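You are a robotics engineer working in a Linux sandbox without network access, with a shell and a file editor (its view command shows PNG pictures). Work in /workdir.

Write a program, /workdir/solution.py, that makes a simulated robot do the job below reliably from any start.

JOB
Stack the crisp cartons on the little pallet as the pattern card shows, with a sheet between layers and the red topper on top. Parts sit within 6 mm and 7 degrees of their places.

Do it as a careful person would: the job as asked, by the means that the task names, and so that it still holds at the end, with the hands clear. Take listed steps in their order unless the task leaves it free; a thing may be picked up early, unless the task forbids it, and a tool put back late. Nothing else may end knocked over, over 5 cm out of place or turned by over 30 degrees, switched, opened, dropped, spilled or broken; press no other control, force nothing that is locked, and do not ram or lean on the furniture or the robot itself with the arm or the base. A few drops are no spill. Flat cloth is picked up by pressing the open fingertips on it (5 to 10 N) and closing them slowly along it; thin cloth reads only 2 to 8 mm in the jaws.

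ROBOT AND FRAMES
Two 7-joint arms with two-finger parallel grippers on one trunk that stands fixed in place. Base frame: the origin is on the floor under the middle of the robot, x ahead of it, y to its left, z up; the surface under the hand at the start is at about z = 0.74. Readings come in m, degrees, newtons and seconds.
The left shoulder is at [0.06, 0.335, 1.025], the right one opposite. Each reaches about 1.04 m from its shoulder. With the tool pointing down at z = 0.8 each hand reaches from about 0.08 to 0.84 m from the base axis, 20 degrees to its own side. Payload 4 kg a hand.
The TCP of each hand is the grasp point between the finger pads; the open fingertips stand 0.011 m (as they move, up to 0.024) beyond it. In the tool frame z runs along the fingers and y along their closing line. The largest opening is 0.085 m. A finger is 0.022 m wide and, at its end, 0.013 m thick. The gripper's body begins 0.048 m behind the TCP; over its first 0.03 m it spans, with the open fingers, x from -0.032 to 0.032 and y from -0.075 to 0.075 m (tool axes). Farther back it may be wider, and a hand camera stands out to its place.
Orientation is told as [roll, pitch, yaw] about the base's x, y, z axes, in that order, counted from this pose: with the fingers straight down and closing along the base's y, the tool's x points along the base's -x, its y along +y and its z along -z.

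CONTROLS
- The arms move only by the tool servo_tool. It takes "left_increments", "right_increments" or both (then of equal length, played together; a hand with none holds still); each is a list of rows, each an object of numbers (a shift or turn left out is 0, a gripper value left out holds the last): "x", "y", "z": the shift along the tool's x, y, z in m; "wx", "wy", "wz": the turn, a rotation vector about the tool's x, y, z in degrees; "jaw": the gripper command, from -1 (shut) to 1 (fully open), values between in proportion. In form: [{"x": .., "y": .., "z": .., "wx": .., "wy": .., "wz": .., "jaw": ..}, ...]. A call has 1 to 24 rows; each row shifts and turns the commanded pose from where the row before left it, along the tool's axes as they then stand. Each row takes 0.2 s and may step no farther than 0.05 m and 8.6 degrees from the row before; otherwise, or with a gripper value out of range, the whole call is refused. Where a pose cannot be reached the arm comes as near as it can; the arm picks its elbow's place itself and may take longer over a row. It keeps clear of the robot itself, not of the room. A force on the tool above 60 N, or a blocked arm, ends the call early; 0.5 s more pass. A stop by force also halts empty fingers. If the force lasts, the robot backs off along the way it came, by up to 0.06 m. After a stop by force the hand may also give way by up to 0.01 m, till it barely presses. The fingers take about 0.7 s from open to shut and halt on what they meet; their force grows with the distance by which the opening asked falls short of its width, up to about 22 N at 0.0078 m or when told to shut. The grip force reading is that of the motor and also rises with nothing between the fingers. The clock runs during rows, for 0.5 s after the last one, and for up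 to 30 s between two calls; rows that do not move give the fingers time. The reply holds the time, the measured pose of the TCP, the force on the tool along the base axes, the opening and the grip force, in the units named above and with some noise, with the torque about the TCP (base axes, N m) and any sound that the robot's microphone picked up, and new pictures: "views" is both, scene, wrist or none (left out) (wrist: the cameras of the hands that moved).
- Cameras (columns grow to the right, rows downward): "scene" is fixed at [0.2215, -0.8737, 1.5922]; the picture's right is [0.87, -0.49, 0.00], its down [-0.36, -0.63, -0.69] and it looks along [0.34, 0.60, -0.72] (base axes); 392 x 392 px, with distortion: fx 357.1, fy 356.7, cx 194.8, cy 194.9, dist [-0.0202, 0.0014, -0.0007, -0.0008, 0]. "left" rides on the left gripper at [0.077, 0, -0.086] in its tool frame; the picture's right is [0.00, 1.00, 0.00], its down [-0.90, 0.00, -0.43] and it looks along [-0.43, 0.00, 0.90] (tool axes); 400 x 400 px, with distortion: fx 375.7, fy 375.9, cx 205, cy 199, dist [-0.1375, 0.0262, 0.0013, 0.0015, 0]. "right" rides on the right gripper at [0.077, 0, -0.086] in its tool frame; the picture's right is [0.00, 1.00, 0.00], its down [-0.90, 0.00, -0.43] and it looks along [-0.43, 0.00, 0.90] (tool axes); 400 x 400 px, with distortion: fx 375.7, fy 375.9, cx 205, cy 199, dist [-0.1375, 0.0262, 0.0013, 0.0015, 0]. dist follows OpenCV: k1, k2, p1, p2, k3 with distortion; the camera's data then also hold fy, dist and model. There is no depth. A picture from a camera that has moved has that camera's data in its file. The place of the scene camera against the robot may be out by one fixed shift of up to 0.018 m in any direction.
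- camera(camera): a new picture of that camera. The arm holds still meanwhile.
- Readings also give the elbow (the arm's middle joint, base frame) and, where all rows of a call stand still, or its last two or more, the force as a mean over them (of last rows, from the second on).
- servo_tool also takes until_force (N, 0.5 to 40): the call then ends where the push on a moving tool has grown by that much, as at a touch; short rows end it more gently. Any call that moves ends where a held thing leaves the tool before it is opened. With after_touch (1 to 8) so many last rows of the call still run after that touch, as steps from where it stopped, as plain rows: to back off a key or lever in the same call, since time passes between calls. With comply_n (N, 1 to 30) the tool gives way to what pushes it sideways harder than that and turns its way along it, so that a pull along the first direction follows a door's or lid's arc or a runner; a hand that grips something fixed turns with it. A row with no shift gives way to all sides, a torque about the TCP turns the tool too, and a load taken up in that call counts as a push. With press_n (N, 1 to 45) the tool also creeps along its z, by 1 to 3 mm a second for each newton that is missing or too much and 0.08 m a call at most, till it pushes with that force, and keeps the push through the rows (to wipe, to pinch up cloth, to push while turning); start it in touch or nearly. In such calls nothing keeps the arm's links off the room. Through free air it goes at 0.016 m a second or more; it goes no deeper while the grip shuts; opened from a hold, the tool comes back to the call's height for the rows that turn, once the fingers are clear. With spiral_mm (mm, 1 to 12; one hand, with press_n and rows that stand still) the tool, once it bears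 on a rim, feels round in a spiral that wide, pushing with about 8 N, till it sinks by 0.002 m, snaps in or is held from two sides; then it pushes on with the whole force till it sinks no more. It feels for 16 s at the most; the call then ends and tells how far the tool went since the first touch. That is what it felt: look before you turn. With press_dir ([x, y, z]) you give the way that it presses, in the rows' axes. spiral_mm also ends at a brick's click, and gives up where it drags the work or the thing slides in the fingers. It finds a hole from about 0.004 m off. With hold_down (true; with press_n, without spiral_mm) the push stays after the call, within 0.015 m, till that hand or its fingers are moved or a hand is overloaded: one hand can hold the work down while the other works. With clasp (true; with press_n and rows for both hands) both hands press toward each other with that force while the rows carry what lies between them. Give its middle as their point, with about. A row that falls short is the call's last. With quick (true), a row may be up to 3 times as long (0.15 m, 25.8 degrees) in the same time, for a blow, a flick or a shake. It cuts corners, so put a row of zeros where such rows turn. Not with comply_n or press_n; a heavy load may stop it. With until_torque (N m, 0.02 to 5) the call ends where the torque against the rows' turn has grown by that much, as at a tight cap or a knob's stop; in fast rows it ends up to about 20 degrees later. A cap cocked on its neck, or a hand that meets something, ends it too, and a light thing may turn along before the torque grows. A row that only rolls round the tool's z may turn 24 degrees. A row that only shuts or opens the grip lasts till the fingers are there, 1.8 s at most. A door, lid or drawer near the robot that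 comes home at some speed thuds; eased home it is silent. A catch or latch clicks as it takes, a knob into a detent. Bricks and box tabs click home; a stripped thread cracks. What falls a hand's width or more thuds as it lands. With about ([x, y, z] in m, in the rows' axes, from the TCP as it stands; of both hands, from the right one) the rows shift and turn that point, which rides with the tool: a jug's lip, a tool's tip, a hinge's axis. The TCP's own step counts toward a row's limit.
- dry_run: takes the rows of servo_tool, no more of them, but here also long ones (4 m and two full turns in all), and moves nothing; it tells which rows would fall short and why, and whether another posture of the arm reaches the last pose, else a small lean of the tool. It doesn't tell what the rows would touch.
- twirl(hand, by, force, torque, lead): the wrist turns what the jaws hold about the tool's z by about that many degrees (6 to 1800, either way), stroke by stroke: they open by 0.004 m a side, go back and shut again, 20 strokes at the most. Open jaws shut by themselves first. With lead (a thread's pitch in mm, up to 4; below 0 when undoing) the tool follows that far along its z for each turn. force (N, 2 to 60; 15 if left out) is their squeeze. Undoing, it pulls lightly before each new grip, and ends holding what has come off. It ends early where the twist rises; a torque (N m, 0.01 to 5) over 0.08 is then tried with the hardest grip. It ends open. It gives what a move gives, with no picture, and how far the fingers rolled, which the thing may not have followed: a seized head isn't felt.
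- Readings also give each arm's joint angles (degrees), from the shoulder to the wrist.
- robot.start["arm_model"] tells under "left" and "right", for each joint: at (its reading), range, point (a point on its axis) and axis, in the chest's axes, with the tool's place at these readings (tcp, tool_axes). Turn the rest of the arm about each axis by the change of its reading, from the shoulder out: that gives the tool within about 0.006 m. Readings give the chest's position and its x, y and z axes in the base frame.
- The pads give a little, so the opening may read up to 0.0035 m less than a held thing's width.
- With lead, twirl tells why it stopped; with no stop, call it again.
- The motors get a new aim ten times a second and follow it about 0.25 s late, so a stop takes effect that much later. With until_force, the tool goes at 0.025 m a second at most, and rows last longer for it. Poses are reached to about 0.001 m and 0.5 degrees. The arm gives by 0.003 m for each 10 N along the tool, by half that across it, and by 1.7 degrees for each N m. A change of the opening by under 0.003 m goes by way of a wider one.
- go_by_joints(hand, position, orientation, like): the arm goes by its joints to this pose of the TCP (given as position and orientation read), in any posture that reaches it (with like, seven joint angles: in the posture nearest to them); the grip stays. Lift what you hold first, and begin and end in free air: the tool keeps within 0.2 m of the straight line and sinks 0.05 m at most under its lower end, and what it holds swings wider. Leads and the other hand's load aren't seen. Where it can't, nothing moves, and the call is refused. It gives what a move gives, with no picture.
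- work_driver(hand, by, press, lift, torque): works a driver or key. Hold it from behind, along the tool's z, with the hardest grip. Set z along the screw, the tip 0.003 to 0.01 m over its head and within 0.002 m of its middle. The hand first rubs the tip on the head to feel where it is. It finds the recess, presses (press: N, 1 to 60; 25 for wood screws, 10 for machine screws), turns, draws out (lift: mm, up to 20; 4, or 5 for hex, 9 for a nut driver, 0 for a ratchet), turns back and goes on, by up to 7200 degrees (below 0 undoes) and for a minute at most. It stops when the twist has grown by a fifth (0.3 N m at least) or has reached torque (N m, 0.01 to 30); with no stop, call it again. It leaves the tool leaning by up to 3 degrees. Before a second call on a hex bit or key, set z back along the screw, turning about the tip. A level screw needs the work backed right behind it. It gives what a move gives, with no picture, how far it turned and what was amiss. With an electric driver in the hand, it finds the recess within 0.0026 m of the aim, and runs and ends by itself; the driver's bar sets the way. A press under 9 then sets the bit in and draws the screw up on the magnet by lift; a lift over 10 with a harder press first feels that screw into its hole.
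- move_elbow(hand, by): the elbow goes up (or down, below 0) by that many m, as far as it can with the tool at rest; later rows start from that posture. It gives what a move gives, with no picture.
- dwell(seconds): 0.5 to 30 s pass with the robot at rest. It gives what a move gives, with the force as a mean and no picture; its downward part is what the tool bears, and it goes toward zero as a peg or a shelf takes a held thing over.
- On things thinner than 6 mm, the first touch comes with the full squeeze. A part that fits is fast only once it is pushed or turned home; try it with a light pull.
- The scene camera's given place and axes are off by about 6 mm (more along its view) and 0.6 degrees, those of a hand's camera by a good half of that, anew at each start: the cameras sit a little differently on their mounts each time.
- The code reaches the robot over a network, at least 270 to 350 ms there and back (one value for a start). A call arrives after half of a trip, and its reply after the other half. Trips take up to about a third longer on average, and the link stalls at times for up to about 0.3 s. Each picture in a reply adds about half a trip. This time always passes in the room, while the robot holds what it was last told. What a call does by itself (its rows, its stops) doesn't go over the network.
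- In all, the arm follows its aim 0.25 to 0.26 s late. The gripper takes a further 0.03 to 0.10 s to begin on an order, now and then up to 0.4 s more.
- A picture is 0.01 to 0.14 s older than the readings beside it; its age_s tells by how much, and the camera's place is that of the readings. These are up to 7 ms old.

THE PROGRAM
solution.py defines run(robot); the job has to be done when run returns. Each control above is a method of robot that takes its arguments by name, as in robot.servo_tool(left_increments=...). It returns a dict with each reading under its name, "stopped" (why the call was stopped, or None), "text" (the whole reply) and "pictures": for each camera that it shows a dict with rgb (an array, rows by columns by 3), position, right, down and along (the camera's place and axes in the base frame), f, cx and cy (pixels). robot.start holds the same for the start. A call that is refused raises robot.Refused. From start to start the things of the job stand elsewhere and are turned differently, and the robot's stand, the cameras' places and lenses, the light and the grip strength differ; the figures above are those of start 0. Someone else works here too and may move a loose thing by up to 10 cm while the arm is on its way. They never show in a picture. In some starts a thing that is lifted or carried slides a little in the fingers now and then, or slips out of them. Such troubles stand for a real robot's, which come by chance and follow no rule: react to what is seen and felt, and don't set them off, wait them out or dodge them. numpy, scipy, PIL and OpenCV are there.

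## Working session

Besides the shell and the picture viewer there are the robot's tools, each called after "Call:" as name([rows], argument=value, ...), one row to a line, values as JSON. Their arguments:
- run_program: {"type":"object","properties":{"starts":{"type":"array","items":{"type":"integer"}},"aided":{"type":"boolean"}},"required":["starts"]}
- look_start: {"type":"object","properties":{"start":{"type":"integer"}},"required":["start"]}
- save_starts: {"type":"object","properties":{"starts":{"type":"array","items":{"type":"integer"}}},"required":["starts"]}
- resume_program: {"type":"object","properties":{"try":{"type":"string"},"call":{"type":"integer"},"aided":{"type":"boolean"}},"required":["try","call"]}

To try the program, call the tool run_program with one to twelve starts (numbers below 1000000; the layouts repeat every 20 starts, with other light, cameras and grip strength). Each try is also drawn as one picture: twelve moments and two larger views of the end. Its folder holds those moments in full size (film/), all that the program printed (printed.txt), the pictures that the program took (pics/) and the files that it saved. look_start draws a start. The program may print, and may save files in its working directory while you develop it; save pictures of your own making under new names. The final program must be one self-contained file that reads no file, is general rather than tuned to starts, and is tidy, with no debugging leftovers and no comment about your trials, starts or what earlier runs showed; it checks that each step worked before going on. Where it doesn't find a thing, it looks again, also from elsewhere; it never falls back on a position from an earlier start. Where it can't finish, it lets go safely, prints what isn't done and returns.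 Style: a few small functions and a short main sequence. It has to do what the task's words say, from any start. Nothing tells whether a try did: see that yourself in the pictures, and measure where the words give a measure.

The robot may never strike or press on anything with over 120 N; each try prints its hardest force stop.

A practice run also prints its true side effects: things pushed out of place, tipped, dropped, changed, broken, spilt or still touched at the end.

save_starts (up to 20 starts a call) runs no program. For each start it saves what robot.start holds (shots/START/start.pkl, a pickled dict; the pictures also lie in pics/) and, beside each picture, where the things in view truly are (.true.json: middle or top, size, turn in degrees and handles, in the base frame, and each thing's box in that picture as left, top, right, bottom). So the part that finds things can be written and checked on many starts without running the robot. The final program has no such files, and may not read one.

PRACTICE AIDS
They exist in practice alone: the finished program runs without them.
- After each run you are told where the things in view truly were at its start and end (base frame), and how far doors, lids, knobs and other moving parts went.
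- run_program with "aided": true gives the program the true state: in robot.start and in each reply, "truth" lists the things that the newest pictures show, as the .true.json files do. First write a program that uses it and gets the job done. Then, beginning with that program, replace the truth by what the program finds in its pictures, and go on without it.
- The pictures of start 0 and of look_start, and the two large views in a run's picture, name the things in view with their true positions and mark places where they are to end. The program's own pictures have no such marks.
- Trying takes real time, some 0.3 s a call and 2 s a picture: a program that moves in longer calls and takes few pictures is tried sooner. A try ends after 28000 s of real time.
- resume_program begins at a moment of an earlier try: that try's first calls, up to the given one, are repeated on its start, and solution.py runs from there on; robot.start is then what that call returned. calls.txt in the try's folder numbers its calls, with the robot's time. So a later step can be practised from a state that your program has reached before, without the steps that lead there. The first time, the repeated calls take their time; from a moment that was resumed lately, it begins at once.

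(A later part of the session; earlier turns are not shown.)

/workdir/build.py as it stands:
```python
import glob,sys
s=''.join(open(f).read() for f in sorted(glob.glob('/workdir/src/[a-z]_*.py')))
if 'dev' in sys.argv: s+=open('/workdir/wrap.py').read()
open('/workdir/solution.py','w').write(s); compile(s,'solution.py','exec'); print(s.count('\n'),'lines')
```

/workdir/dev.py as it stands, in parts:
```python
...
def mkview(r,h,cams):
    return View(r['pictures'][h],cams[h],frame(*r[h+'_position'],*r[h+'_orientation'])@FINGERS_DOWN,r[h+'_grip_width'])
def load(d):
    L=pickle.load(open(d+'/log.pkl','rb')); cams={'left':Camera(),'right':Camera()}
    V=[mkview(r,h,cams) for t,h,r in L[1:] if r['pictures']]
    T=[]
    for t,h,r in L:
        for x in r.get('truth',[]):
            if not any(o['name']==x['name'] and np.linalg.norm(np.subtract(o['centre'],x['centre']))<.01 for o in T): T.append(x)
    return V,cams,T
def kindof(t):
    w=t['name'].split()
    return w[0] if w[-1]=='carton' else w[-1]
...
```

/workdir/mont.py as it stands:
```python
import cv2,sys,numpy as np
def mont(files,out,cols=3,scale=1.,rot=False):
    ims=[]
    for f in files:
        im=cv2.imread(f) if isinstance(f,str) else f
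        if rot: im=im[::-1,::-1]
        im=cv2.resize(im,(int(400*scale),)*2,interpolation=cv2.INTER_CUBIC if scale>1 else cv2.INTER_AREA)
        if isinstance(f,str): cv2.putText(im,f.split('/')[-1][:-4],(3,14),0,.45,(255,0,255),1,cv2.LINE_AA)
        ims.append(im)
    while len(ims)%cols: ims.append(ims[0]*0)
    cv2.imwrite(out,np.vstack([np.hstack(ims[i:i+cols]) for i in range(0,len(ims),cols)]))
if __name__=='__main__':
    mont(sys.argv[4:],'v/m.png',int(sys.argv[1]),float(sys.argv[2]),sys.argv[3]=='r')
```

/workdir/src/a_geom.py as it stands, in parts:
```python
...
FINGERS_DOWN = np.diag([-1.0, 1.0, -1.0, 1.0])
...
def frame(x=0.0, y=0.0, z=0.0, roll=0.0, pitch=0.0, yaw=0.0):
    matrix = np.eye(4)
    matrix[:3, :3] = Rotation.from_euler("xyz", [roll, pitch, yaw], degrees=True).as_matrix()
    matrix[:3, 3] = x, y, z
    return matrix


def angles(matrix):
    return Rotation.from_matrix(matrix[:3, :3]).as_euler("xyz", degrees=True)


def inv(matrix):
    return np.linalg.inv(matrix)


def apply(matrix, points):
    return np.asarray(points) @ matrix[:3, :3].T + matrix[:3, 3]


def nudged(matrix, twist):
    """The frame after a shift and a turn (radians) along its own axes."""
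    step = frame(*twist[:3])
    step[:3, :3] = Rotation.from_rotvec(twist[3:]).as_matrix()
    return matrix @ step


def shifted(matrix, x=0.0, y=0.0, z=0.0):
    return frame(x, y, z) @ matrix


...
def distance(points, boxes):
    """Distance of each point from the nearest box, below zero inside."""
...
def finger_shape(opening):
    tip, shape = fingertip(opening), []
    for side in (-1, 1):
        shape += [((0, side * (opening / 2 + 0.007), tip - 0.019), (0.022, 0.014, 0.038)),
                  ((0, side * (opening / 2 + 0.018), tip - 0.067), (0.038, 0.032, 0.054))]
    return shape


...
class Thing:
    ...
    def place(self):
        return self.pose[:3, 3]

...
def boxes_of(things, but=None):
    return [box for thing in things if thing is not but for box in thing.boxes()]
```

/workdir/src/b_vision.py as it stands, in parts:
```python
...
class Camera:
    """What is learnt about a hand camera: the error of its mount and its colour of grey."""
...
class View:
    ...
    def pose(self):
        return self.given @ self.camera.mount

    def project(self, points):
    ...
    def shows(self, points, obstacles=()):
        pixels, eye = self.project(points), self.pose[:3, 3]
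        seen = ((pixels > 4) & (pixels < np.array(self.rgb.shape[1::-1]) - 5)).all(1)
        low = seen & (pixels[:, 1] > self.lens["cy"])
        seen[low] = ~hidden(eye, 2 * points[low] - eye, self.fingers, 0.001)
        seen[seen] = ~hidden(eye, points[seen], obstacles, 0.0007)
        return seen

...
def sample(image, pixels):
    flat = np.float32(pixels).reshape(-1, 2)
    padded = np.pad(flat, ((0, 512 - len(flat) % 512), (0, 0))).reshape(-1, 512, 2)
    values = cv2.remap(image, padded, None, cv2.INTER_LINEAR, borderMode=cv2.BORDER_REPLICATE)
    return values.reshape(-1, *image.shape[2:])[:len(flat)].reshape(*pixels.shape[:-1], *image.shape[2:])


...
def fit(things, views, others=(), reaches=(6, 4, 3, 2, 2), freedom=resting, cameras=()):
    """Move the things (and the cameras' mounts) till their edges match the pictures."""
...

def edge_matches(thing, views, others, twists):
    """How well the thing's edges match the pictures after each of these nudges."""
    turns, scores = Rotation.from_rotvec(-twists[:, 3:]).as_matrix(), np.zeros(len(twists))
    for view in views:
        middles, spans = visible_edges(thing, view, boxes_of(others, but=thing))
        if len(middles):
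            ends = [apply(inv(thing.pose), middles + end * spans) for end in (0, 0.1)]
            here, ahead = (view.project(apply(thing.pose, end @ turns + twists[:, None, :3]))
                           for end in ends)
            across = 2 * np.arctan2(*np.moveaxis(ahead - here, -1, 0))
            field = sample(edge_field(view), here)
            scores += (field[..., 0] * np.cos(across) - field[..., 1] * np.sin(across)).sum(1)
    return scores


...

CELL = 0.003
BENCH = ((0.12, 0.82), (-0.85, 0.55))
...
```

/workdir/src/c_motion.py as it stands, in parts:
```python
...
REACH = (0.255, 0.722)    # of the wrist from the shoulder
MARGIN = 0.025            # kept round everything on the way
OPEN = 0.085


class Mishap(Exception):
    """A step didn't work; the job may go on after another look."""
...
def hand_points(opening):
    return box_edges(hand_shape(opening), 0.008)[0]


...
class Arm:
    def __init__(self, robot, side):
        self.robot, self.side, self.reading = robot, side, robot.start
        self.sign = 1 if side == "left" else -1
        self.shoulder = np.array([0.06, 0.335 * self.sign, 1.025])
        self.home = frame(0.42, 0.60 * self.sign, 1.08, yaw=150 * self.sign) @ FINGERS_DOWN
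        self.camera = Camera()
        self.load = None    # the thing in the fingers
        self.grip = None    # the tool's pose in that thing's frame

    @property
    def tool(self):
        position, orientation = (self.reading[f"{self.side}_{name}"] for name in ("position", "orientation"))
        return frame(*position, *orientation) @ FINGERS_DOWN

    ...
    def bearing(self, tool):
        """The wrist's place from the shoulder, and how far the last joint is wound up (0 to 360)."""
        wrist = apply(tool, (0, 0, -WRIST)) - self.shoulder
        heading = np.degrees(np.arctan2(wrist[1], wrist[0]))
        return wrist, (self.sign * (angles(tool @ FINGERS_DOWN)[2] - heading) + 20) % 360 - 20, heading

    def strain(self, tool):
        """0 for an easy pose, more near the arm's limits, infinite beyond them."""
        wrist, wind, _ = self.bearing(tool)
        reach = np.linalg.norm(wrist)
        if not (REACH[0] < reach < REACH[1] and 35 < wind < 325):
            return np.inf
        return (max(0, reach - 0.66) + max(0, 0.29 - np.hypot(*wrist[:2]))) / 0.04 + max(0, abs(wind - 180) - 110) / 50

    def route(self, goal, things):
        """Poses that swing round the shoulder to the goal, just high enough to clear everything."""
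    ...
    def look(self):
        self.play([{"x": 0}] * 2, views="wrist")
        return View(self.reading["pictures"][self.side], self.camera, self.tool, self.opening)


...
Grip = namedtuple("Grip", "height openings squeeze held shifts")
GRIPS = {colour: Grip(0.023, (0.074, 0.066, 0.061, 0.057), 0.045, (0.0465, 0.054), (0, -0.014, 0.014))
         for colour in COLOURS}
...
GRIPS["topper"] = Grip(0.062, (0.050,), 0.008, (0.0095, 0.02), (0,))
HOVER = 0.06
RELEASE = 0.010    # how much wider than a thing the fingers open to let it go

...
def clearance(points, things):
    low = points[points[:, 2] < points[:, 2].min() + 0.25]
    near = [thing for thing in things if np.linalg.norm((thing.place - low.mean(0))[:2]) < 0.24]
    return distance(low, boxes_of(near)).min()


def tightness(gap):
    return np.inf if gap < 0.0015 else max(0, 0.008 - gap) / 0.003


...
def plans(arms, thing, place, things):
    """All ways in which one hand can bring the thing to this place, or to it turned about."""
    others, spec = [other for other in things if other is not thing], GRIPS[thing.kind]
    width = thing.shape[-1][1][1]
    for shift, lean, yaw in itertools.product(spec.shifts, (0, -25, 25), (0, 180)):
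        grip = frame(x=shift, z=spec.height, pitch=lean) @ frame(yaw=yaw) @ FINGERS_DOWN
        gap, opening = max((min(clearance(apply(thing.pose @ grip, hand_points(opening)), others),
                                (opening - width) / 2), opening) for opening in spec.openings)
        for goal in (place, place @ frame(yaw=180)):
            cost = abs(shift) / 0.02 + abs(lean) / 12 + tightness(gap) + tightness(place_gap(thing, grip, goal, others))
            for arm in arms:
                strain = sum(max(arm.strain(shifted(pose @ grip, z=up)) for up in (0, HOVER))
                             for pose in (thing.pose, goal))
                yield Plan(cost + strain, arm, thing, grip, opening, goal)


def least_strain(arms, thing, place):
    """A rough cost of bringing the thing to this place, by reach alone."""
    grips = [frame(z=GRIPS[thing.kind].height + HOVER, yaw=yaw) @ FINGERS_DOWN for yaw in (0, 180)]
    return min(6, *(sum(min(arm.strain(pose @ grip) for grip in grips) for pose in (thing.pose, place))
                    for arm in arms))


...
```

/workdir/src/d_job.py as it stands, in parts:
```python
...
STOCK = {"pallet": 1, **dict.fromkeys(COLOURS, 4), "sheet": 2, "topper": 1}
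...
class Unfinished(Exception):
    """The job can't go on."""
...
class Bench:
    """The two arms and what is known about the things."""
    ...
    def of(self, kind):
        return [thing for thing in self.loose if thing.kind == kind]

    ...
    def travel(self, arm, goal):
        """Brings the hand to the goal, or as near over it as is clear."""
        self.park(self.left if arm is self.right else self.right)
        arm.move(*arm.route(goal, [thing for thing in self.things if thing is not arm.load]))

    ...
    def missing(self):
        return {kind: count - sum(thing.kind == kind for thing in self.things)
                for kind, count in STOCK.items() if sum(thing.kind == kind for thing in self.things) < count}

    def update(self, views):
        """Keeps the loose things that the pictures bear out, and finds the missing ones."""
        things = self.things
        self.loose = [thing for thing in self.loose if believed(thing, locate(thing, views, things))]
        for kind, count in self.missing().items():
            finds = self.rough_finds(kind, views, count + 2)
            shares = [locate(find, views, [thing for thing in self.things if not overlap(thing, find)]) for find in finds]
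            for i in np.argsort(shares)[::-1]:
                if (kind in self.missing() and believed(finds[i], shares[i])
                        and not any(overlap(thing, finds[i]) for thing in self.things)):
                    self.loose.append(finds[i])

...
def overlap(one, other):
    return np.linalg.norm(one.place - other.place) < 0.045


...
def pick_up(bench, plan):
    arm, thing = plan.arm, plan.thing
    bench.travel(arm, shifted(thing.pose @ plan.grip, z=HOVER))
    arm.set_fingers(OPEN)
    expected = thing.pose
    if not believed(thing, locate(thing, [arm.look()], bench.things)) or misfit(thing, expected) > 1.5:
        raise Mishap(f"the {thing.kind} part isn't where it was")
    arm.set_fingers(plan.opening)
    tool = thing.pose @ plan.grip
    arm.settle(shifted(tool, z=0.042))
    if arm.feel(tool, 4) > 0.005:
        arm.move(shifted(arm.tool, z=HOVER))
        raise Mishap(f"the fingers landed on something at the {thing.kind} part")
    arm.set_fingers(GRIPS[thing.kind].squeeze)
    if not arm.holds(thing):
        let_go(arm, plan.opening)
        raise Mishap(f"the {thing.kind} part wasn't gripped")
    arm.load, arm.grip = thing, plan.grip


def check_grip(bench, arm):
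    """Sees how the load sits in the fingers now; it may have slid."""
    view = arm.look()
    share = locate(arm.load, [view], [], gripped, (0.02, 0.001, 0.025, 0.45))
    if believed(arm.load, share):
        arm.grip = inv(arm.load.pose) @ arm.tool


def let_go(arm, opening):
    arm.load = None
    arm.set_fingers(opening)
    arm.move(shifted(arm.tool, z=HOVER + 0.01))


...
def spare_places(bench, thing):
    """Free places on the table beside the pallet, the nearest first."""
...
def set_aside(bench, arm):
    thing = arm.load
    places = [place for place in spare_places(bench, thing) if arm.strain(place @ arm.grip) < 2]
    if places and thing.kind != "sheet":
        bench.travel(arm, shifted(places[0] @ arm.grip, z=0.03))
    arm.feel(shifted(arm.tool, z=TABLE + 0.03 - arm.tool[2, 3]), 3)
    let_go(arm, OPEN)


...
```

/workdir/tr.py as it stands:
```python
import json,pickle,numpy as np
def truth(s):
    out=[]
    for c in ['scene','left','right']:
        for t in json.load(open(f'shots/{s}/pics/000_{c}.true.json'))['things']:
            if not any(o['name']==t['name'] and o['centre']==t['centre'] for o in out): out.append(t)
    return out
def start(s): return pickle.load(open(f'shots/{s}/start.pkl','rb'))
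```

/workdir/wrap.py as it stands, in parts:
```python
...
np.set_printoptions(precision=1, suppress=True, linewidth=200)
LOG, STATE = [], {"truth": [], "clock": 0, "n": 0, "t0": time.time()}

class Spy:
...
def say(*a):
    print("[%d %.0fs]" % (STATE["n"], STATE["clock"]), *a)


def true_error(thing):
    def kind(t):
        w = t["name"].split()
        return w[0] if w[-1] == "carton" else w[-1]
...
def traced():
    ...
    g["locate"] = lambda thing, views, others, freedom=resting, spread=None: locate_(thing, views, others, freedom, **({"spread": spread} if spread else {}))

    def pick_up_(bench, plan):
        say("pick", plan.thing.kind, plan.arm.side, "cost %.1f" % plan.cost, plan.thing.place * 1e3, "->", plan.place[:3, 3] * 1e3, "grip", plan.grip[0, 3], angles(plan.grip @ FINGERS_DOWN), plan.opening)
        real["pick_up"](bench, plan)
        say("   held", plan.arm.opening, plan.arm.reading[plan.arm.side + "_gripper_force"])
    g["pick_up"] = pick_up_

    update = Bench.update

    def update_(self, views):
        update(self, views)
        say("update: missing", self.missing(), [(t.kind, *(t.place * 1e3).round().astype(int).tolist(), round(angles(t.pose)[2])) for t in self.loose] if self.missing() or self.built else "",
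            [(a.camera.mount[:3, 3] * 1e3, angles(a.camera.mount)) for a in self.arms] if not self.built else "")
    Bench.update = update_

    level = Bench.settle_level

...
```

```bash
cd /workdir; python3 - <<'E'
v=open('src/b_vision.py').read()
v=v.replace('''def edge_matches(thing, views, others, twists):
    """How well the thing's edges match the pictures after each of these nudges."""
    turns, scores = Rotation.from_rotvec(-twists[:, 3:]).as_matrix(), np.zeros(len(twists))
''','''def after_nudges(thing, points, twists):
    """Where these points of the thing would be after each of the nudges."""
    return apply(thing.pose, points @ Rotation.from_rotvec(-twists[:, 3:]).as_matrix() + twists[:, None, :3])


def edge_matches(thing, views, others, twists):
    """How well the thing's edges match the pictures after each of these nudges."""
    scores = np.zeros(len(twists))
''')
v=v.replace('''            here, ahead = (view.project(apply(thing.pose, end @ turns + twists[:, None, :3]))
                           for end in ends)''','''            here, ahead = (view.project(after_nudges(thing, end, twists)) for end in ends)''')
v=v.replace('''CELL = 0.003''','''def print_of(view, blur):
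    """The picture's colours without its light and shade."""
    return cv2.GaussianBlur(view.rgb / (view.rgb.sum(-1, keepdims=True) + 10), (0, 0), blur)


def follow_slide(thing, then, pose_then, now):
    """Moves a held thing till its print looks now as it did then. Gives how alike they are."""
    middle, size = thing.shape[-1]
    points = middle + np.stack(np.meshgrid(np.linspace(-0.47, 0.47, 40), np.linspace(-0.42, 0.42, 16), 0.5), -1).reshape(-1, 3) * size
    points = points[then.shows(apply(pose_then, points))]
    points = points[then.project(apply(pose_then, points))[:, 1] < 350]
    random = np.random.default_rng(0)
    for scale, blur in ((1, 9), (0.3, 6), (0.12, 3), (0.05, 2), (0.02, 2)):
        known = sample(print_of(then, blur), then.project(apply(pose_then, points)))
        twists = random.uniform(-scale, scale, (4000 if scale == 1 else 800, 6)) * SLIDE
        twists[0] = 0
        seen = sample(print_of(now, blur), now.project(after_nudges(thing, points, twists)))
        known, seen = known - known.mean(0), seen - seen.mean(1, keepdims=True)
        alike = 2 * (known * seen).sum((1, 2)) / ((known ** 2).sum() + (seen ** 2).sum((1, 2)))
        thing.pose = nudged(thing.pose, twists[alike.argmax()])
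    return alike.max()


SLIDE = (0.022, 0.0025, 0.028, 0, 0.5, 0)
CELL = 0.003''')
open('src/b_vision.py','w').write(v)
E
cat > t6.py <<'E'
from dev import *
np.set_printoptions(precision=1,suppress=True,linewidth=200)
rng=np.random.default_rng(1)
for d in ['005_start1','005_start3','005_start8']:
    L=pickle.load(open(f'runs/{d}/log.pkl','rb')); c=Camera()
    P=[(i,r) for i,(t,h,r) in enumerate(L) if r['pictures'] and h=='right' and r['right_grip_width']<.051]
    print(d,[i for i,r in P])
    V=[mkview(r,'right',{'right':c}) for i,r in P]
    def tru(r,v): return min([t for t in r['truth'] if 'carton' in t['name']],key=lambda t:np.linalg.norm(v.tool[:3,3]-t['centre']))
    t=tru(P[0][1],V[0]); p0=frame(*t['centre'],yaw=t['yaw'])
    for (i,r),v in zip(P,V):
        t=tru(r,v); s=''
        for trial in range(3):
            th=Thing('blue',nudged(v.tool@inv(V[0].tool)@p0,rng.uniform(-1,1,6)*[.012,0,.012,0,.3,0]*(trial>0))); t0=time.time()
            a=follow_slide(th,V[0],p0,v); s+=' | %.2f %s %.1f'%(a,(th.place-t['centre'])*1e3,angles(th.pose)[1])
        print(i,t['tilt'],(apply(inv(v.tool),t['centre'])*1e3),s,'%.1fs'%(time.time()-t0))
    if d[-1]=='3': mont([v.lens['rgb'][...,::-1] for v in V],'v/m.png',4,.9)
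E
python3 t6.py
```

```text
005_start1 [7, 17, 27, 37, 47, 57, 67, 77]
7 2 [16.6 -0.3 24.8]  | 1.00 [0. 0. 0.] 0.0 | 1.00 [ 0. -0. -0.] -0.0 | 1.00 [-0.  -0.3 -0.1] -0.3 1.7s
17 0 [17.7 -0.2 23.9]  | 1.00 [ 0.4 -0.   0.3] 2.1 | 1.00 [0.5 0.1 0.6] 2.2 | 1.00 [ 0.4 -0.1  0.3] 2.0 1.0s
27 0 [18.8 -0.1 23.4]  | 0.99 [ 0.5 -1.2  0.1] 1.2 | 1.00 [ 0.7 -1.   0. ] 1.7 | 1.00 [ 0.9 -0.3  0.4] 2.4 0.9s
37 0 [17.6  0.4 24. ]  | 1.00 [-0.2 -0.8 -0.3] 0.9 | 1.00 [-0.1 -0.4 -0.1] 1.3 | 1.00 [-0.2 -0.8 -0.1] 0.8 1.4s
47 0 [18.  -0.3 23.5]  | 1.00 [ 0.6 -0.8 -0.3] 1.2 | 1.00 [ 0.7 -0.7 -0.2] 1.3 | 1.00 [ 0.6 -0.9 -0.4] 1.1 0.7s
57 0 [18.7  0.5 24.7]  | 1.00 [-0.1 -1.4 -0.4] 1.0 | 1.00 [-0.1 -1.3 -0.3] 1.0 | 1.00 [-0.1 -1.4 -0.2] 0.8 0.9s
67 6 [17.8 -0.  26.6]  | 0.98 [ 0.3 -1.7 -1.7] -6.1 | 0.98 [ 0.3 -1.9 -1.6] -6.5 | 0.98 [ 0.4 -1.4 -1.7] -5.7 0.9s
77 2 [16.5  0.3 26.4]  | 1.00 [ 0.2 -1.5 -1.1] -1.5 | 1.00 [ 0.2 -1.7 -1.1] -1.8 | 1.00 [ 0.2 -1.6 -1.3] -1.5 0.8s
005_start3 [7, 17, 27, 37, 47, 57, 67, 77]
7 0 [18.   0.4 22.7]  | 1.00 [-0.  0.  0.] 0.0 | 1.00 [ 0.1 -0.2  0. ] -0.3 | 1.00 [0.  0.1 0. ] 0.1 1.3s
17 0 [18.7  0.2 22.8]  | 1.00 [ 0.1 -0.5  0.4] -0.4 | 1.00 [ 0.1 -0.5  0.6] -0.3 | 1.00 [ 0.  -0.3  0.7] -0.1 1.0s
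27 4 [18.7 -0.4 27.5]  | 0.98 [ 1.  -0.   0.7] -4.2 | 0.98 [ 1.  -0.2  0.6] -4.4 | 0.98 [ 1.1 -0.4  0.8] -4.8 0.9s
37 0 [18.5  0.2 23.3]  | 1.00 [-0.1 -0.3 -0.1] -0.5 | 1.00 [-0.1 -0.5 -0.1] -0.6 | 1.00 [-0.  -0.3 -0.1] -0.5 0.9s
47 16 [15.7  0.1 33.4]  | 0.94 [-0.4 -0.   2.7] -16.6 | 0.94 [-0.4 -0.   2.5] -16.4 | 0.85 [ -2.2  11.7 -12.6] 6.2 0.8s
57 0 [18.6 -0.2 22.5]  | 1.00 [ 0.5 -1.  -0.3] -1.3 | 1.00 [ 0.4 -0.8 -0.2] -1.1 | 0.99 [ 0.6 -0.8 -0.3] -1.0 0.9s
67 0 [18.7 -0.4 23.6]  | 0.99 [ 0.7 -0.  -0.2] -1.1 | 1.00 [ 0.6 -0.1 -0.3] -1.1 | 1.00 [ 0.6 -0.  -0.2] -1.0 0.9s
77 0 [17.3  0.4 23.6]  | 0.99 [ 0.  -0.9 -0.3] -1.3 | 0.99 [ 0.1 -0.7 -0.2] -1.1 | 0.99 [ 0.2 -0.7 -0.1] -1.2 0.9s
005_start8 [7, 17, 27, 37, 47, 57, 67, 77]
7 3 [17.3  0.3 24.3]  | 1.00 [-0.  0.  0.] 0.0 | 1.00 [ 0.2 -0.3 -0.2] -0.3 | 1.00 [-0.1 -0.7 -0.3] -0.9 2.4s
17 0 [17.5  0.4 24.6]  | 0.98 [-0.2  0.9  1.8] 2.9 | 0.97 [-0.5  2.2  1.9] 4.6 | 0.94 [-0.6  4.7  3. ] 7.4 0.7s
27 0 [17.8  0.1 22.6]  | 0.97 [0.  0.5 1.7] 2.7 | 0.96 [-0.2  2.8  2.4] 5.4 | 0.97 [0.1 0.3 1.3] 2.5 0.9s
37 0 [15.1  0.2 24.3]  | 0.97 [-0.2  1.5  1.1] 3.6 | 0.97 [0.  0.7 0.6] 2.7 | 0.95 [-0.7  4.   2. ] 6.5 0.9s
47 0 [19.  -0.1 22.6]  | 0.97 [ 0.7 -0.   0.5] 2.2 | 0.97 [0.4 0.3 0.9] 2.5 | 0.97 [0.2 0.4 0.6] 2.8 0.7s
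57 0 [16.7 -0.5 22. ]  | 0.97 [0.6 0.3 0.2] 2.2 | 0.97 [0.6 0.3 0.1] 2.2 | 0.97 [0.8 0.5 0.3] 2.5 0.9s
67 0 [14.5 -0.2 24.1]  | 0.96 [0.3 0.2 0.5] 2.1 | 0.96 [0.2 0.5 0.5] 2.6 | 0.96 [0.2 0.5 0.6] 2.5 0.9s
77 0 [18.1  0.2 25.2]  | 0.97 [ 0.  -0.1  0.4] 1.9 | 0.97 [ 0.2 -0.9 -0. ] 0.9 | 0.97 [ 0.2 -0.9  0. ] 0.9 0.7s
```

```bash
cd /workdir; python3 - <<'E'
v=open('src/b_vision.py').read()
a=v.index("def follow_slide"); b=v.index("CELL = 0.003")
v=v[:a]+'''def follow_slide(thing, then, pose_then, now):
    """Moves a held thing till its print looks now as it did then. Gives how alike they are."""
    middle, size = thing.shape[-1]
    grid = np.meshgrid(np.linspace(-0.47, 0.47, 40), np.linspace(-0.42, 0.42, 14), 0.5)
    points = middle + np.stack(grid, -1).reshape(-1, 3) * size
    pixels = then.project(apply(pose_then, points))
    points, pixels = points[pixels[:, 1] < 350], pixels[pixels[:, 1] < 350]
    random, centre = np.random.default_rng(0), points.mean(0)
    for scale in 0.6 ** np.arange(8):
        twists = random.uniform(-scale, scale, (5000 if scale == 1 else 500, 6)) * SLIDE
        twists[0] = 0
        twists[:, :3] += centre - Rotation.from_rotvec(twists[:, 3:]).apply(centre)
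        known = sample(print_of(then, 2 + 7 * scale), pixels)
        seen = sample(print_of(now, 2 + 7 * scale), now.project(after_nudges(thing, points, twists)))
        known, seen = known - known.mean(0), seen - seen.mean(1, keepdims=True)
        alike = 2 * (known * seen).sum((1, 2)) / ((known ** 2).sum() + (seen ** 2).sum((1, 2)))
        thing.pose = nudged(thing.pose, twists[alike.argmax()])
    return alike.max()


SLIDE = (0.025, 0.002, 0.03, 0, 0.5, 0)
'''+v[b:]
open('src/b_vision.py','w').write(v)
d=open('src/d_job.py').read()
d=d.replace('''    arm.load, arm.grip = thing, plan.grip
''','''    arm.load, arm.grip = thing, inv(thing.pose) @ arm.tool
    if thing.kind != "sheet":
        view = arm.look()
        fit([thing], [view], bench.things, (4, 3, 2), resting)
        arm.grip, arm.taken = inv(thing.pose) @ arm.tool, (view, thing.pose)
''')
a=d.index("def check_grip"); b=d.index("def let_go")
d=d[:a]+'''def check_grip(arm):
    """Sees how the load sits in the fingers now; it may have slid."""
    if follow_slide(arm.load, *arm.taken, arm.look()) < 0.75:
        raise Mishap(f"the {arm.load.kind} part has slid far in the fingers")
    arm.grip = inv(arm.load.pose) @ arm.tool


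'''+d[b:]
d=d.replace("check_grip(bench, arm)","check_grip(arm)")
d=d.replace("fit([thing], [view], bench.things, (4, 3, 2), resting)","fit([thing], [view], [other for other in bench.things if other is not thing], (4, 3, 2))")
open('src/d_job.py','w').write(d)
E
python3 t6.py | cut -c1-150
python3 - <<'E'
import sys; sys.path.insert(0,'/workdir')
from dev import *
from tr import *
np.set_printoptions(precision=3,suppress=True,linewidth=200)
class R: pass
r=R(); r.start=start(16); b=Bench(r)
for t in truth(16):
    k=kindof(t)
    if k not in STOCK: continue
    x,y,z=t['centre']
    th=Thing(k,frame(x,y,{'pallet':.772,'topper':.74}.get(k,z),roll=90*(k=='sheet'),yaw=t['yaw']))
    if not any(overlap(th,o) for o in b.things): (b.built if k=='pallet' else b.loose).append(th)
th=b.of('orange')[3]; print(th.place)
for shift,lean,yaw in itertools.product((0,-.014,.014),(0,-25,25),(0,180)):
    grip = frame(x=shift, z=.023, pitch=lean) @ frame(yaw=yaw) @ FINGERS_DOWN
    print(shift,lean,yaw,[(o.kind,round(clearance(apply(th.pose@grip,hand_points(.061)),[o]),3)) for o in b.things if o is not th and clearance(apply(th.pose@grip,hand_points(.061)),[o])<.006],[(round(a.strain(th.pose@grip),1),round(a.bearing(th.pose@grip)[1])) for a in b.arms])
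E
```

```text
005_start1 [7, 17, 27, 37, 47, 57, 67, 77]
7 2 [16.6 -0.3 24.8]  | 1.00 [0. 0. 0.] 0.0 | 1.00 [ 0.  -0.   0.1] -0.1 | 1.00 [-0.   0.1 -0.2] 0.3 2.2s
17 0 [17.7 -0.2 23.9]  | 1.00 [ 0.4 -0.1  0.4] 1.9 | 1.00 [ 0.4 -0.4  0.3] 1.6 | 1.00 [ 0.4 -0.2  0.4] 1.8 0.9s
27 0 [18.8 -0.1 23.4]  | 1.00 [ 0.6 -0.8  0. ] 2.0 | 1.00 [ 0.6 -0.8 -0.1] 2.0 | 1.00 [ 0.6 -1.  -0.1] 1.7 2.8s
37 0 [17.6  0.4 24. ]  | 1.00 [-0.3 -0.7 -0.3] 1.0 | 1.00 [-0.2 -0.8 -0.3] 1.0 | 1.00 [-0.2 -0.5 -0.2] 1.2 1.1s
47 0 [18.  -0.3 23.5]  | 1.00 [ 0.6 -0.9 -0.5] 1.1 | 1.00 [ 0.6 -0.6 -0.6] 1.5 | 1.00 [ 0.6 -0.8 -0.5] 1.2 1.9s
57 0 [18.7  0.5 24.7]  | 1.00 [-0.1 -1.6 -0.4] 0.7 | 1.00 [-0.1 -1.3 -0.6] 1.2 | 1.00 [-0.1 -1.3 -0.5] 1.1 3.3s
67 6 [17.8 -0.  26.6]  | 0.98 [ 0.4 -1.7 -2. ] -6.1 | 0.98 [ 0.4 -1.6 -1.9] -6.0 | 0.98 [ 0.4 -1.7 -1.8] -6.1 2.0s
77 2 [16.5  0.3 26.4]  | 0.99 [ 0.2 -1.9 -1.5] -1.9 | 0.99 [ 0.2 -1.6 -1.4] -1.5 | 0.99 [ 0.1 -1.6 -1.4] -1.5 1.0s
005_start3 [7, 17, 27, 37, 47, 57, 67, 77]
7 0 [18.   0.4 22.7]  | 1.00 [-0.  0.  0.] 0.0 | 1.00 [-0.  -0.1 -0.1] -0.1 | 1.00 [-0.1  0.2  0.1] 0.3 1.0s
17 0 [18.7  0.2 22.8]  | 1.00 [ 0.2 -0.5  0.6] -0.4 | 1.00 [ 0.1 -0.3  0.5] -0.0 | 1.00 [ 0.2 -0.7  0.5] -0.6 0.9s
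27 4 [18.7 -0.4 27.5]  | 0.98 [ 1.  -0.4  0.6] -4.6 | 0.98 [ 1.  -0.3  0.6] -4.7 | 0.98 [ 1.  -0.2  0.5] -4.4 0.9s
37 0 [18.5  0.2 23.3]  | 1.00 [-0.  -0.4 -0.1] -0.6 | 1.00 [ 0.  -0.3 -0.2] -0.5 | 1.00 [-0.1 -0.3 -0.1] -0.4 1.4s
47 16 [15.7  0.1 33.4]  | 0.93 [-0.3 -0.5  2.9] -17.6 | 0.93 [-0.4 -0.3  2.9] -17.1 | 0.93 [-0.4 -0.4  2.9] -17.3 0.8s
57 0 [18.6 -0.2 22.5]  | 1.00 [ 0.5 -1.1 -0.3] -1.4 | 1.00 [ 0.4 -0.8 -0.3] -0.9 | 1.00 [ 0.4 -0.7 -0.2] -0.9 0.7s
67 0 [18.7 -0.4 23.6]  | 0.99 [ 0.6 -0.  -0. ] -1.1 | 0.99 [ 0.6 -0.1 -0.2] -1.2 | 0.99 [ 0.7 -0.2 -0.2] -1.2 0.7s
77 0 [17.3  0.4 23.6]  | 0.99 [ 0.1 -0.9 -0.2] -1.5 | 0.99 [ 0.1 -0.8 -0.3] -1.2 | 0.99 [ 0.1 -0.7 -0.3] -1.1 0.9s
005_start8 [7, 17, 27, 37, 47, 57, 67, 77]
7 3 [17.3  0.3 24.3]  | 1.00 [-0.  0.  0.] 0.0 | 1.00 [-0.1  0.  -0. ] 0.2 | 1.00 [-0.   0.2  0.1] 0.2 0.9s
17 0 [17.5  0.4 24.6]  | 0.98 [-0.2  1.1  2. ] 3.1 | 0.98 [-0.2  1.4  1.9] 3.6 | 0.97 [-0.4  1.6  1.9] 3.8 0.8s
27 0 [17.8  0.1 22.6]  | 0.97 [0.2 0.6 1.6] 2.8 | 0.97 [0.  0.5 1.4] 2.8 | 0.97 [-0.2  1.1  1.7] 3.4 2.0s
37 0 [15.1  0.2 24.3]  | 0.97 [-0.1  0.5  0.8] 2.5 | 0.97 [-0.4  0.9  1.2] 2.8 | 0.97 [-0.   0.7  0.8] 2.6 2.0s
47 0 [19.  -0.1 22.6]  | 0.98 [0.5 0.5 0.7] 2.9 | 0.98 [0.4 0.7 0.8] 3.1 | 0.98 [0.5 0.3 0.7] 2.6 1.2s
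57 0 [16.7 -0.5 22. ]  | 0.97 [0.4 0.3 0.3] 2.1 | 0.97 [0.5 0.3 0.2] 2.1 | 0.97 [0.4 1.  0.3] 3.0 1.4s
67 0 [14.5 -0.2 24.1]  | 0.96 [0.3 0.3 0.4] 2.3 | 0.96 [0.3 0.1 0.1] 2.2 | 0.96 [-0.  -0.2  0.3] 1.7 1.0s
77 0 [18.1  0.2 25.2]  | 0.97 [-0.1 -0.7  0.4] 1.1 | 0.97 [ 0.2 -0.9 -0.1] 1.1 | 0.97 [ 0.1 -1.1 -0. ] 0.7 2.9s
[0.662 0.047 0.773]
0 0 0 [] [(np.float64(1.4), 185), (np.float64(0.3), 233)]
0 0 180 [] [(inf, 5), (np.float64(0.7), 53)]
0 -25 0 [] [(inf, 185), (inf, 225)]
0 -25 180 [] [(inf, 5), (inf, 45)]
0 25 0 [] [(0.0, 187), (0.0, 243)]
0 25 180 [] [(inf, 7), (np.float64(0.1), 63)]
-0.014 0 0 [] [(inf, 185), (np.float64(0.5), 232)]
-0.014 0 180 [] [(inf, 5), (np.float64(0.9), 52)]
-0.014 -25 0 [] [(inf, 184), (inf, 224)]
-0.014 -25 180 [] [(inf, 4), (inf, 44)]
-0.014 25 0 [] [(0.0, 186), (0.0, 241)]
-0.014 25 180 [] [(inf, 6), (np.float64(0.2), 61)]
0.014 0 0 [] [(np.float64(1.1), 186), (np.float64(0.1), 234)]
0.014 0 180 [] [(inf, 6), (np.float64(0.4), 54)]
0.014 -25 0 [] [(inf, 185), (inf, 225)]
0.014 -25 180 [] [(inf, 5), (inf, 45)]
0.014 25 0 [] [(0.0, 187), (0.0, 244)]
0.014 25 180 [] [(inf, 7), (np.float64(0.1), 64)]
```

```bash
cd /workdir; cat > t7.py <<'E'
from dev import *
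from tr import *
import pickle
for s in range(20):
    L=[Thing(kindof(t),frame(*t['centre'],yaw=t['yaw'])) for t in truth(s) if 'carton' in t['name']]
    out=[]
    for th in L:
        g=[]
        for sh in (0,-.014,.014):
            gs=[]
            for side in (-1,1):
                ys=np.arange(.025,.07,.0005)
                P=np.stack(np.meshgrid([sh-.011,sh,sh+.011],side*ys,[0],indexing='ij'),-1)[:,:,0]
                d=distance(apply(th.pose,P),boxes_of(L,but=th)).min(0)
                gs.append((ys[np.argmax(d<=0)] if (d<=0).any() else .07)-.025)
            g.append(sorted(gs))
        b=max(g)
        if b[0]<.021: out.append('%s(%.2f,%.2f) %.1f/%.1f'%(th.kind,*th.place[:2],b[0]*1e3,b[1]*1e3))
    print(s,out)
E
python3 t7.py
```

```text
0 ['orange(0.54,0.16) 19.5/45.0', 'blue(0.47,0.17) 19.0/35.5']
1 []
2 []
3 []
4 []
5 []
6 ['orange(0.52,0.17) 20.0/45.0', 'blue(0.45,0.14) 20.0/42.5']
7 []
8 []
9 ['blue(0.42,0.22) 18.5/23.5']
10 []
11 []
12 []
13 ['blue(0.37,-0.29) 20.0/45.0']
14 ['blue(0.43,0.17) 19.5/37.0']
15 []
16 ['orange(0.38,0.03) 17.5/45.0', 'blue(0.44,0.03) 17.5/45.0']
17 []
18 []
19 []
```

```bash
cd /workdir; python3 - <<'E'
g=open('src/a_geom.py').read()
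g=g.replace("((0, side * (opening / 2 + 0.007), tip - 0.019), (0.022, 0.014, 0.038))","((0, side * (opening / 2 + 0.0065), tip - 0.019), (0.022, 0.013, 0.038))")
open('src/a_geom.py','w').write(g)
m=open('src/c_motion.py').read()
m=m.replace("(0.074, 0.066, 0.061, 0.057)","(0.074, 0.066, 0.061, 0.057, 0.0545)")
m=m.replace("return np.inf if gap < 0.0015","return np.inf if gap < 0.001")
m=m.replace('''        self.grip = None    # the tool's pose in that thing's frame
''','''        self.grip = None    # the tool's pose in that thing's frame
        self.taken = None   # the hand's picture of the thing as it was gripped, and its pose then
''')
m=m.replace('''    def strain(self, tool):
        """0 for an easy pose, more near the arm's limits, infinite beyond them."""
        wrist, wind, _ = self.bearing(tool)
        reach = np.linalg.norm(wrist)
        if not (REACH[0] < reach < REACH[1] and 35 < wind < 325):
            return np.inf
        return (max(0, reach - 0.66) + max(0, 0.29 - np.hypot(*wrist[:2]))) / 0.04 + max(0, abs(wind - 180) - 110) / 50
''','''    def strain(self, tool):
        """0 for a pose that is easy to work at, more near the arm's limits, infinite beyond them."""
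        wrist, wind, _ = self.bearing(tool)
        low, high = np.linalg.norm(wrist), np.linalg.norm(wrist + (0, 0, HOVER))
        if low < REACH[0] or high > REACH[1] or abs(wind - 180) > 145:
            return np.inf
        stretch = max(0, high - 0.66) + max(0, 0.29 - np.hypot(*wrist[:2]))
        return stretch / 0.04 + max(0, abs(wind - 180) - 110) / 50
''')
m=m.replace('''                strain = sum(max(arm.strain(shifted(pose @ grip, z=up)) for up in (0, HOVER))
                             for pose in (thing.pose, goal))
''','''                strain = arm.strain(thing.pose @ grip) + arm.strain(goal @ grip)
''')
m=m.replace("GRIPS[thing.kind].height + HOVER","GRIPS[thing.kind].height")
m=m.replace("HOVER = 0.06\n","").replace("OPEN = 0.085\n","HOVER = 0.06              # over a grip, for a last look\nOPEN = 0.085\n")
open('src/c_motion.py','w').write(m)
d=open('src/d_job.py').read()
d=d.replace('''    places = [place for place in spare_places(bench, thing) if arm.strain(place @ arm.grip) < 2]
    if places and thing.kind != "sheet":
        bench.travel(arm, shifted(places[0] @ arm.grip, z=0.03))
''','''    if thing.kind != "sheet":
        bench.travel(arm, shifted(arm.taken[1] @ arm.grip, z=0.03))
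''')
open('src/d_job.py','w').write(d)
w=open('wrap.py').read()
w=w.replace('''    update = Bench.update
''','''    def follow_(thing, then, pose_then, now):
        before = thing.pose
        alike = real["follow_slide"](thing, then, pose_then, now)
        e = inv(before) @ thing.pose
        say("   follow", thing.kind, "%.2f" % alike, "moved", e[:3, 3] * 1e3, angles(e), "err", true_error(thing))
        LOG.append((STATE["n"], "follow", dict(kind=thing.kind, before=before, after=thing.pose, then=pose_then, mount=now.camera.mount, grey=now.camera.grey), None))
        return alike
    g["follow_slide"] = follow_

    def recover_(bench):
        STATE["mishaps"] = STATE.get("mishaps", 0) + 1
        if STATE["mishaps"] > MAX_MISHAPS or STATE["clock"] > MAX_CLOCK:
            raise Unfinished("development cap")
        real["recover"](bench)
    g["recover"] = recover_

    update = Bench.update
''').replace("LOG, STATE =","MAX_MISHAPS, MAX_CLOCK = 2, 1200\nLOG, STATE =")
w=w.replace('''[(t.kind, *(t.place * 1e3).round().astype(int).tolist(), round(angles(t.pose)[2])) for t in self.loose] if self.missing() or self.built else "",''','''" ".join("%s%d,%d,%d/%d" % (t.kind[0], *t.place * 1e3, angles(t.pose)[2]) for t in self.loose) if self.missing() or self.built else "",''')
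w=w.replace('''        update(self, views)
''','''        update(self, views)
        if self.missing() and len(views) > 20 and self.built:
            raise Unfinished("development cap: %s" % self.missing())
''')
open('wrap.py','w').write(w)
E
python3 build.py dev; OMP_NUM_THREADS=1 OPENBLAS_NUM_THREADS=1 python3 t3.py 1 5 12 16 17 18 19
```

```text
1139 lines
1 oL0.0 oR0.2 oR1.0s oR1.8s gR0.0 gR0.2 gR0.2 gL1.6s bL2.1l bR0.2 bR0.2 bR1.6s tR0.0 9s
5 oR0.0 oR0.2 oR0.2 oR1.7s gR0.0 gR0.2 gL0.2 bL2.1l bR0.2 bR0.2 bR1.6s tR0.0 7s
12 oR0.0 oR0.2 oL0.2 oR1.6s gR0.1 gR0.3 gR0.3 gL1.6s bL2.1l bR0.2 bR0.2 bR1.6s tR0.0 9s
16 oR0.6 oL0.8 oL0.8 oR3.8s gR0.0 gR0.2 gL0.2 gR1.6s bR0.0 bL0.3 bR0.2 bR1.6s tR0.0 10s
17 oR0.0 oR0.2 oR1.3 oL2.5s gR0.2 gR0.4 gR0.4 gL1.6s bR0.0 bR0.2 bR0.2 tR0.0 9s
18 oR0.8 oL1.2 oL1.1 oR1.6s gR0.0 gR0.2 gL0.2 gR1.6s bR0.0 bL0.3 bR0.2 bR1.6s tR0.0 11s
19 oR0.0 oR0.2 oR0.2 oR1.6s gR0.7 gR0.9 gL0.9 gR1.6s bR0.3 bR0.5 bR0.2 tR0.0 10s
```

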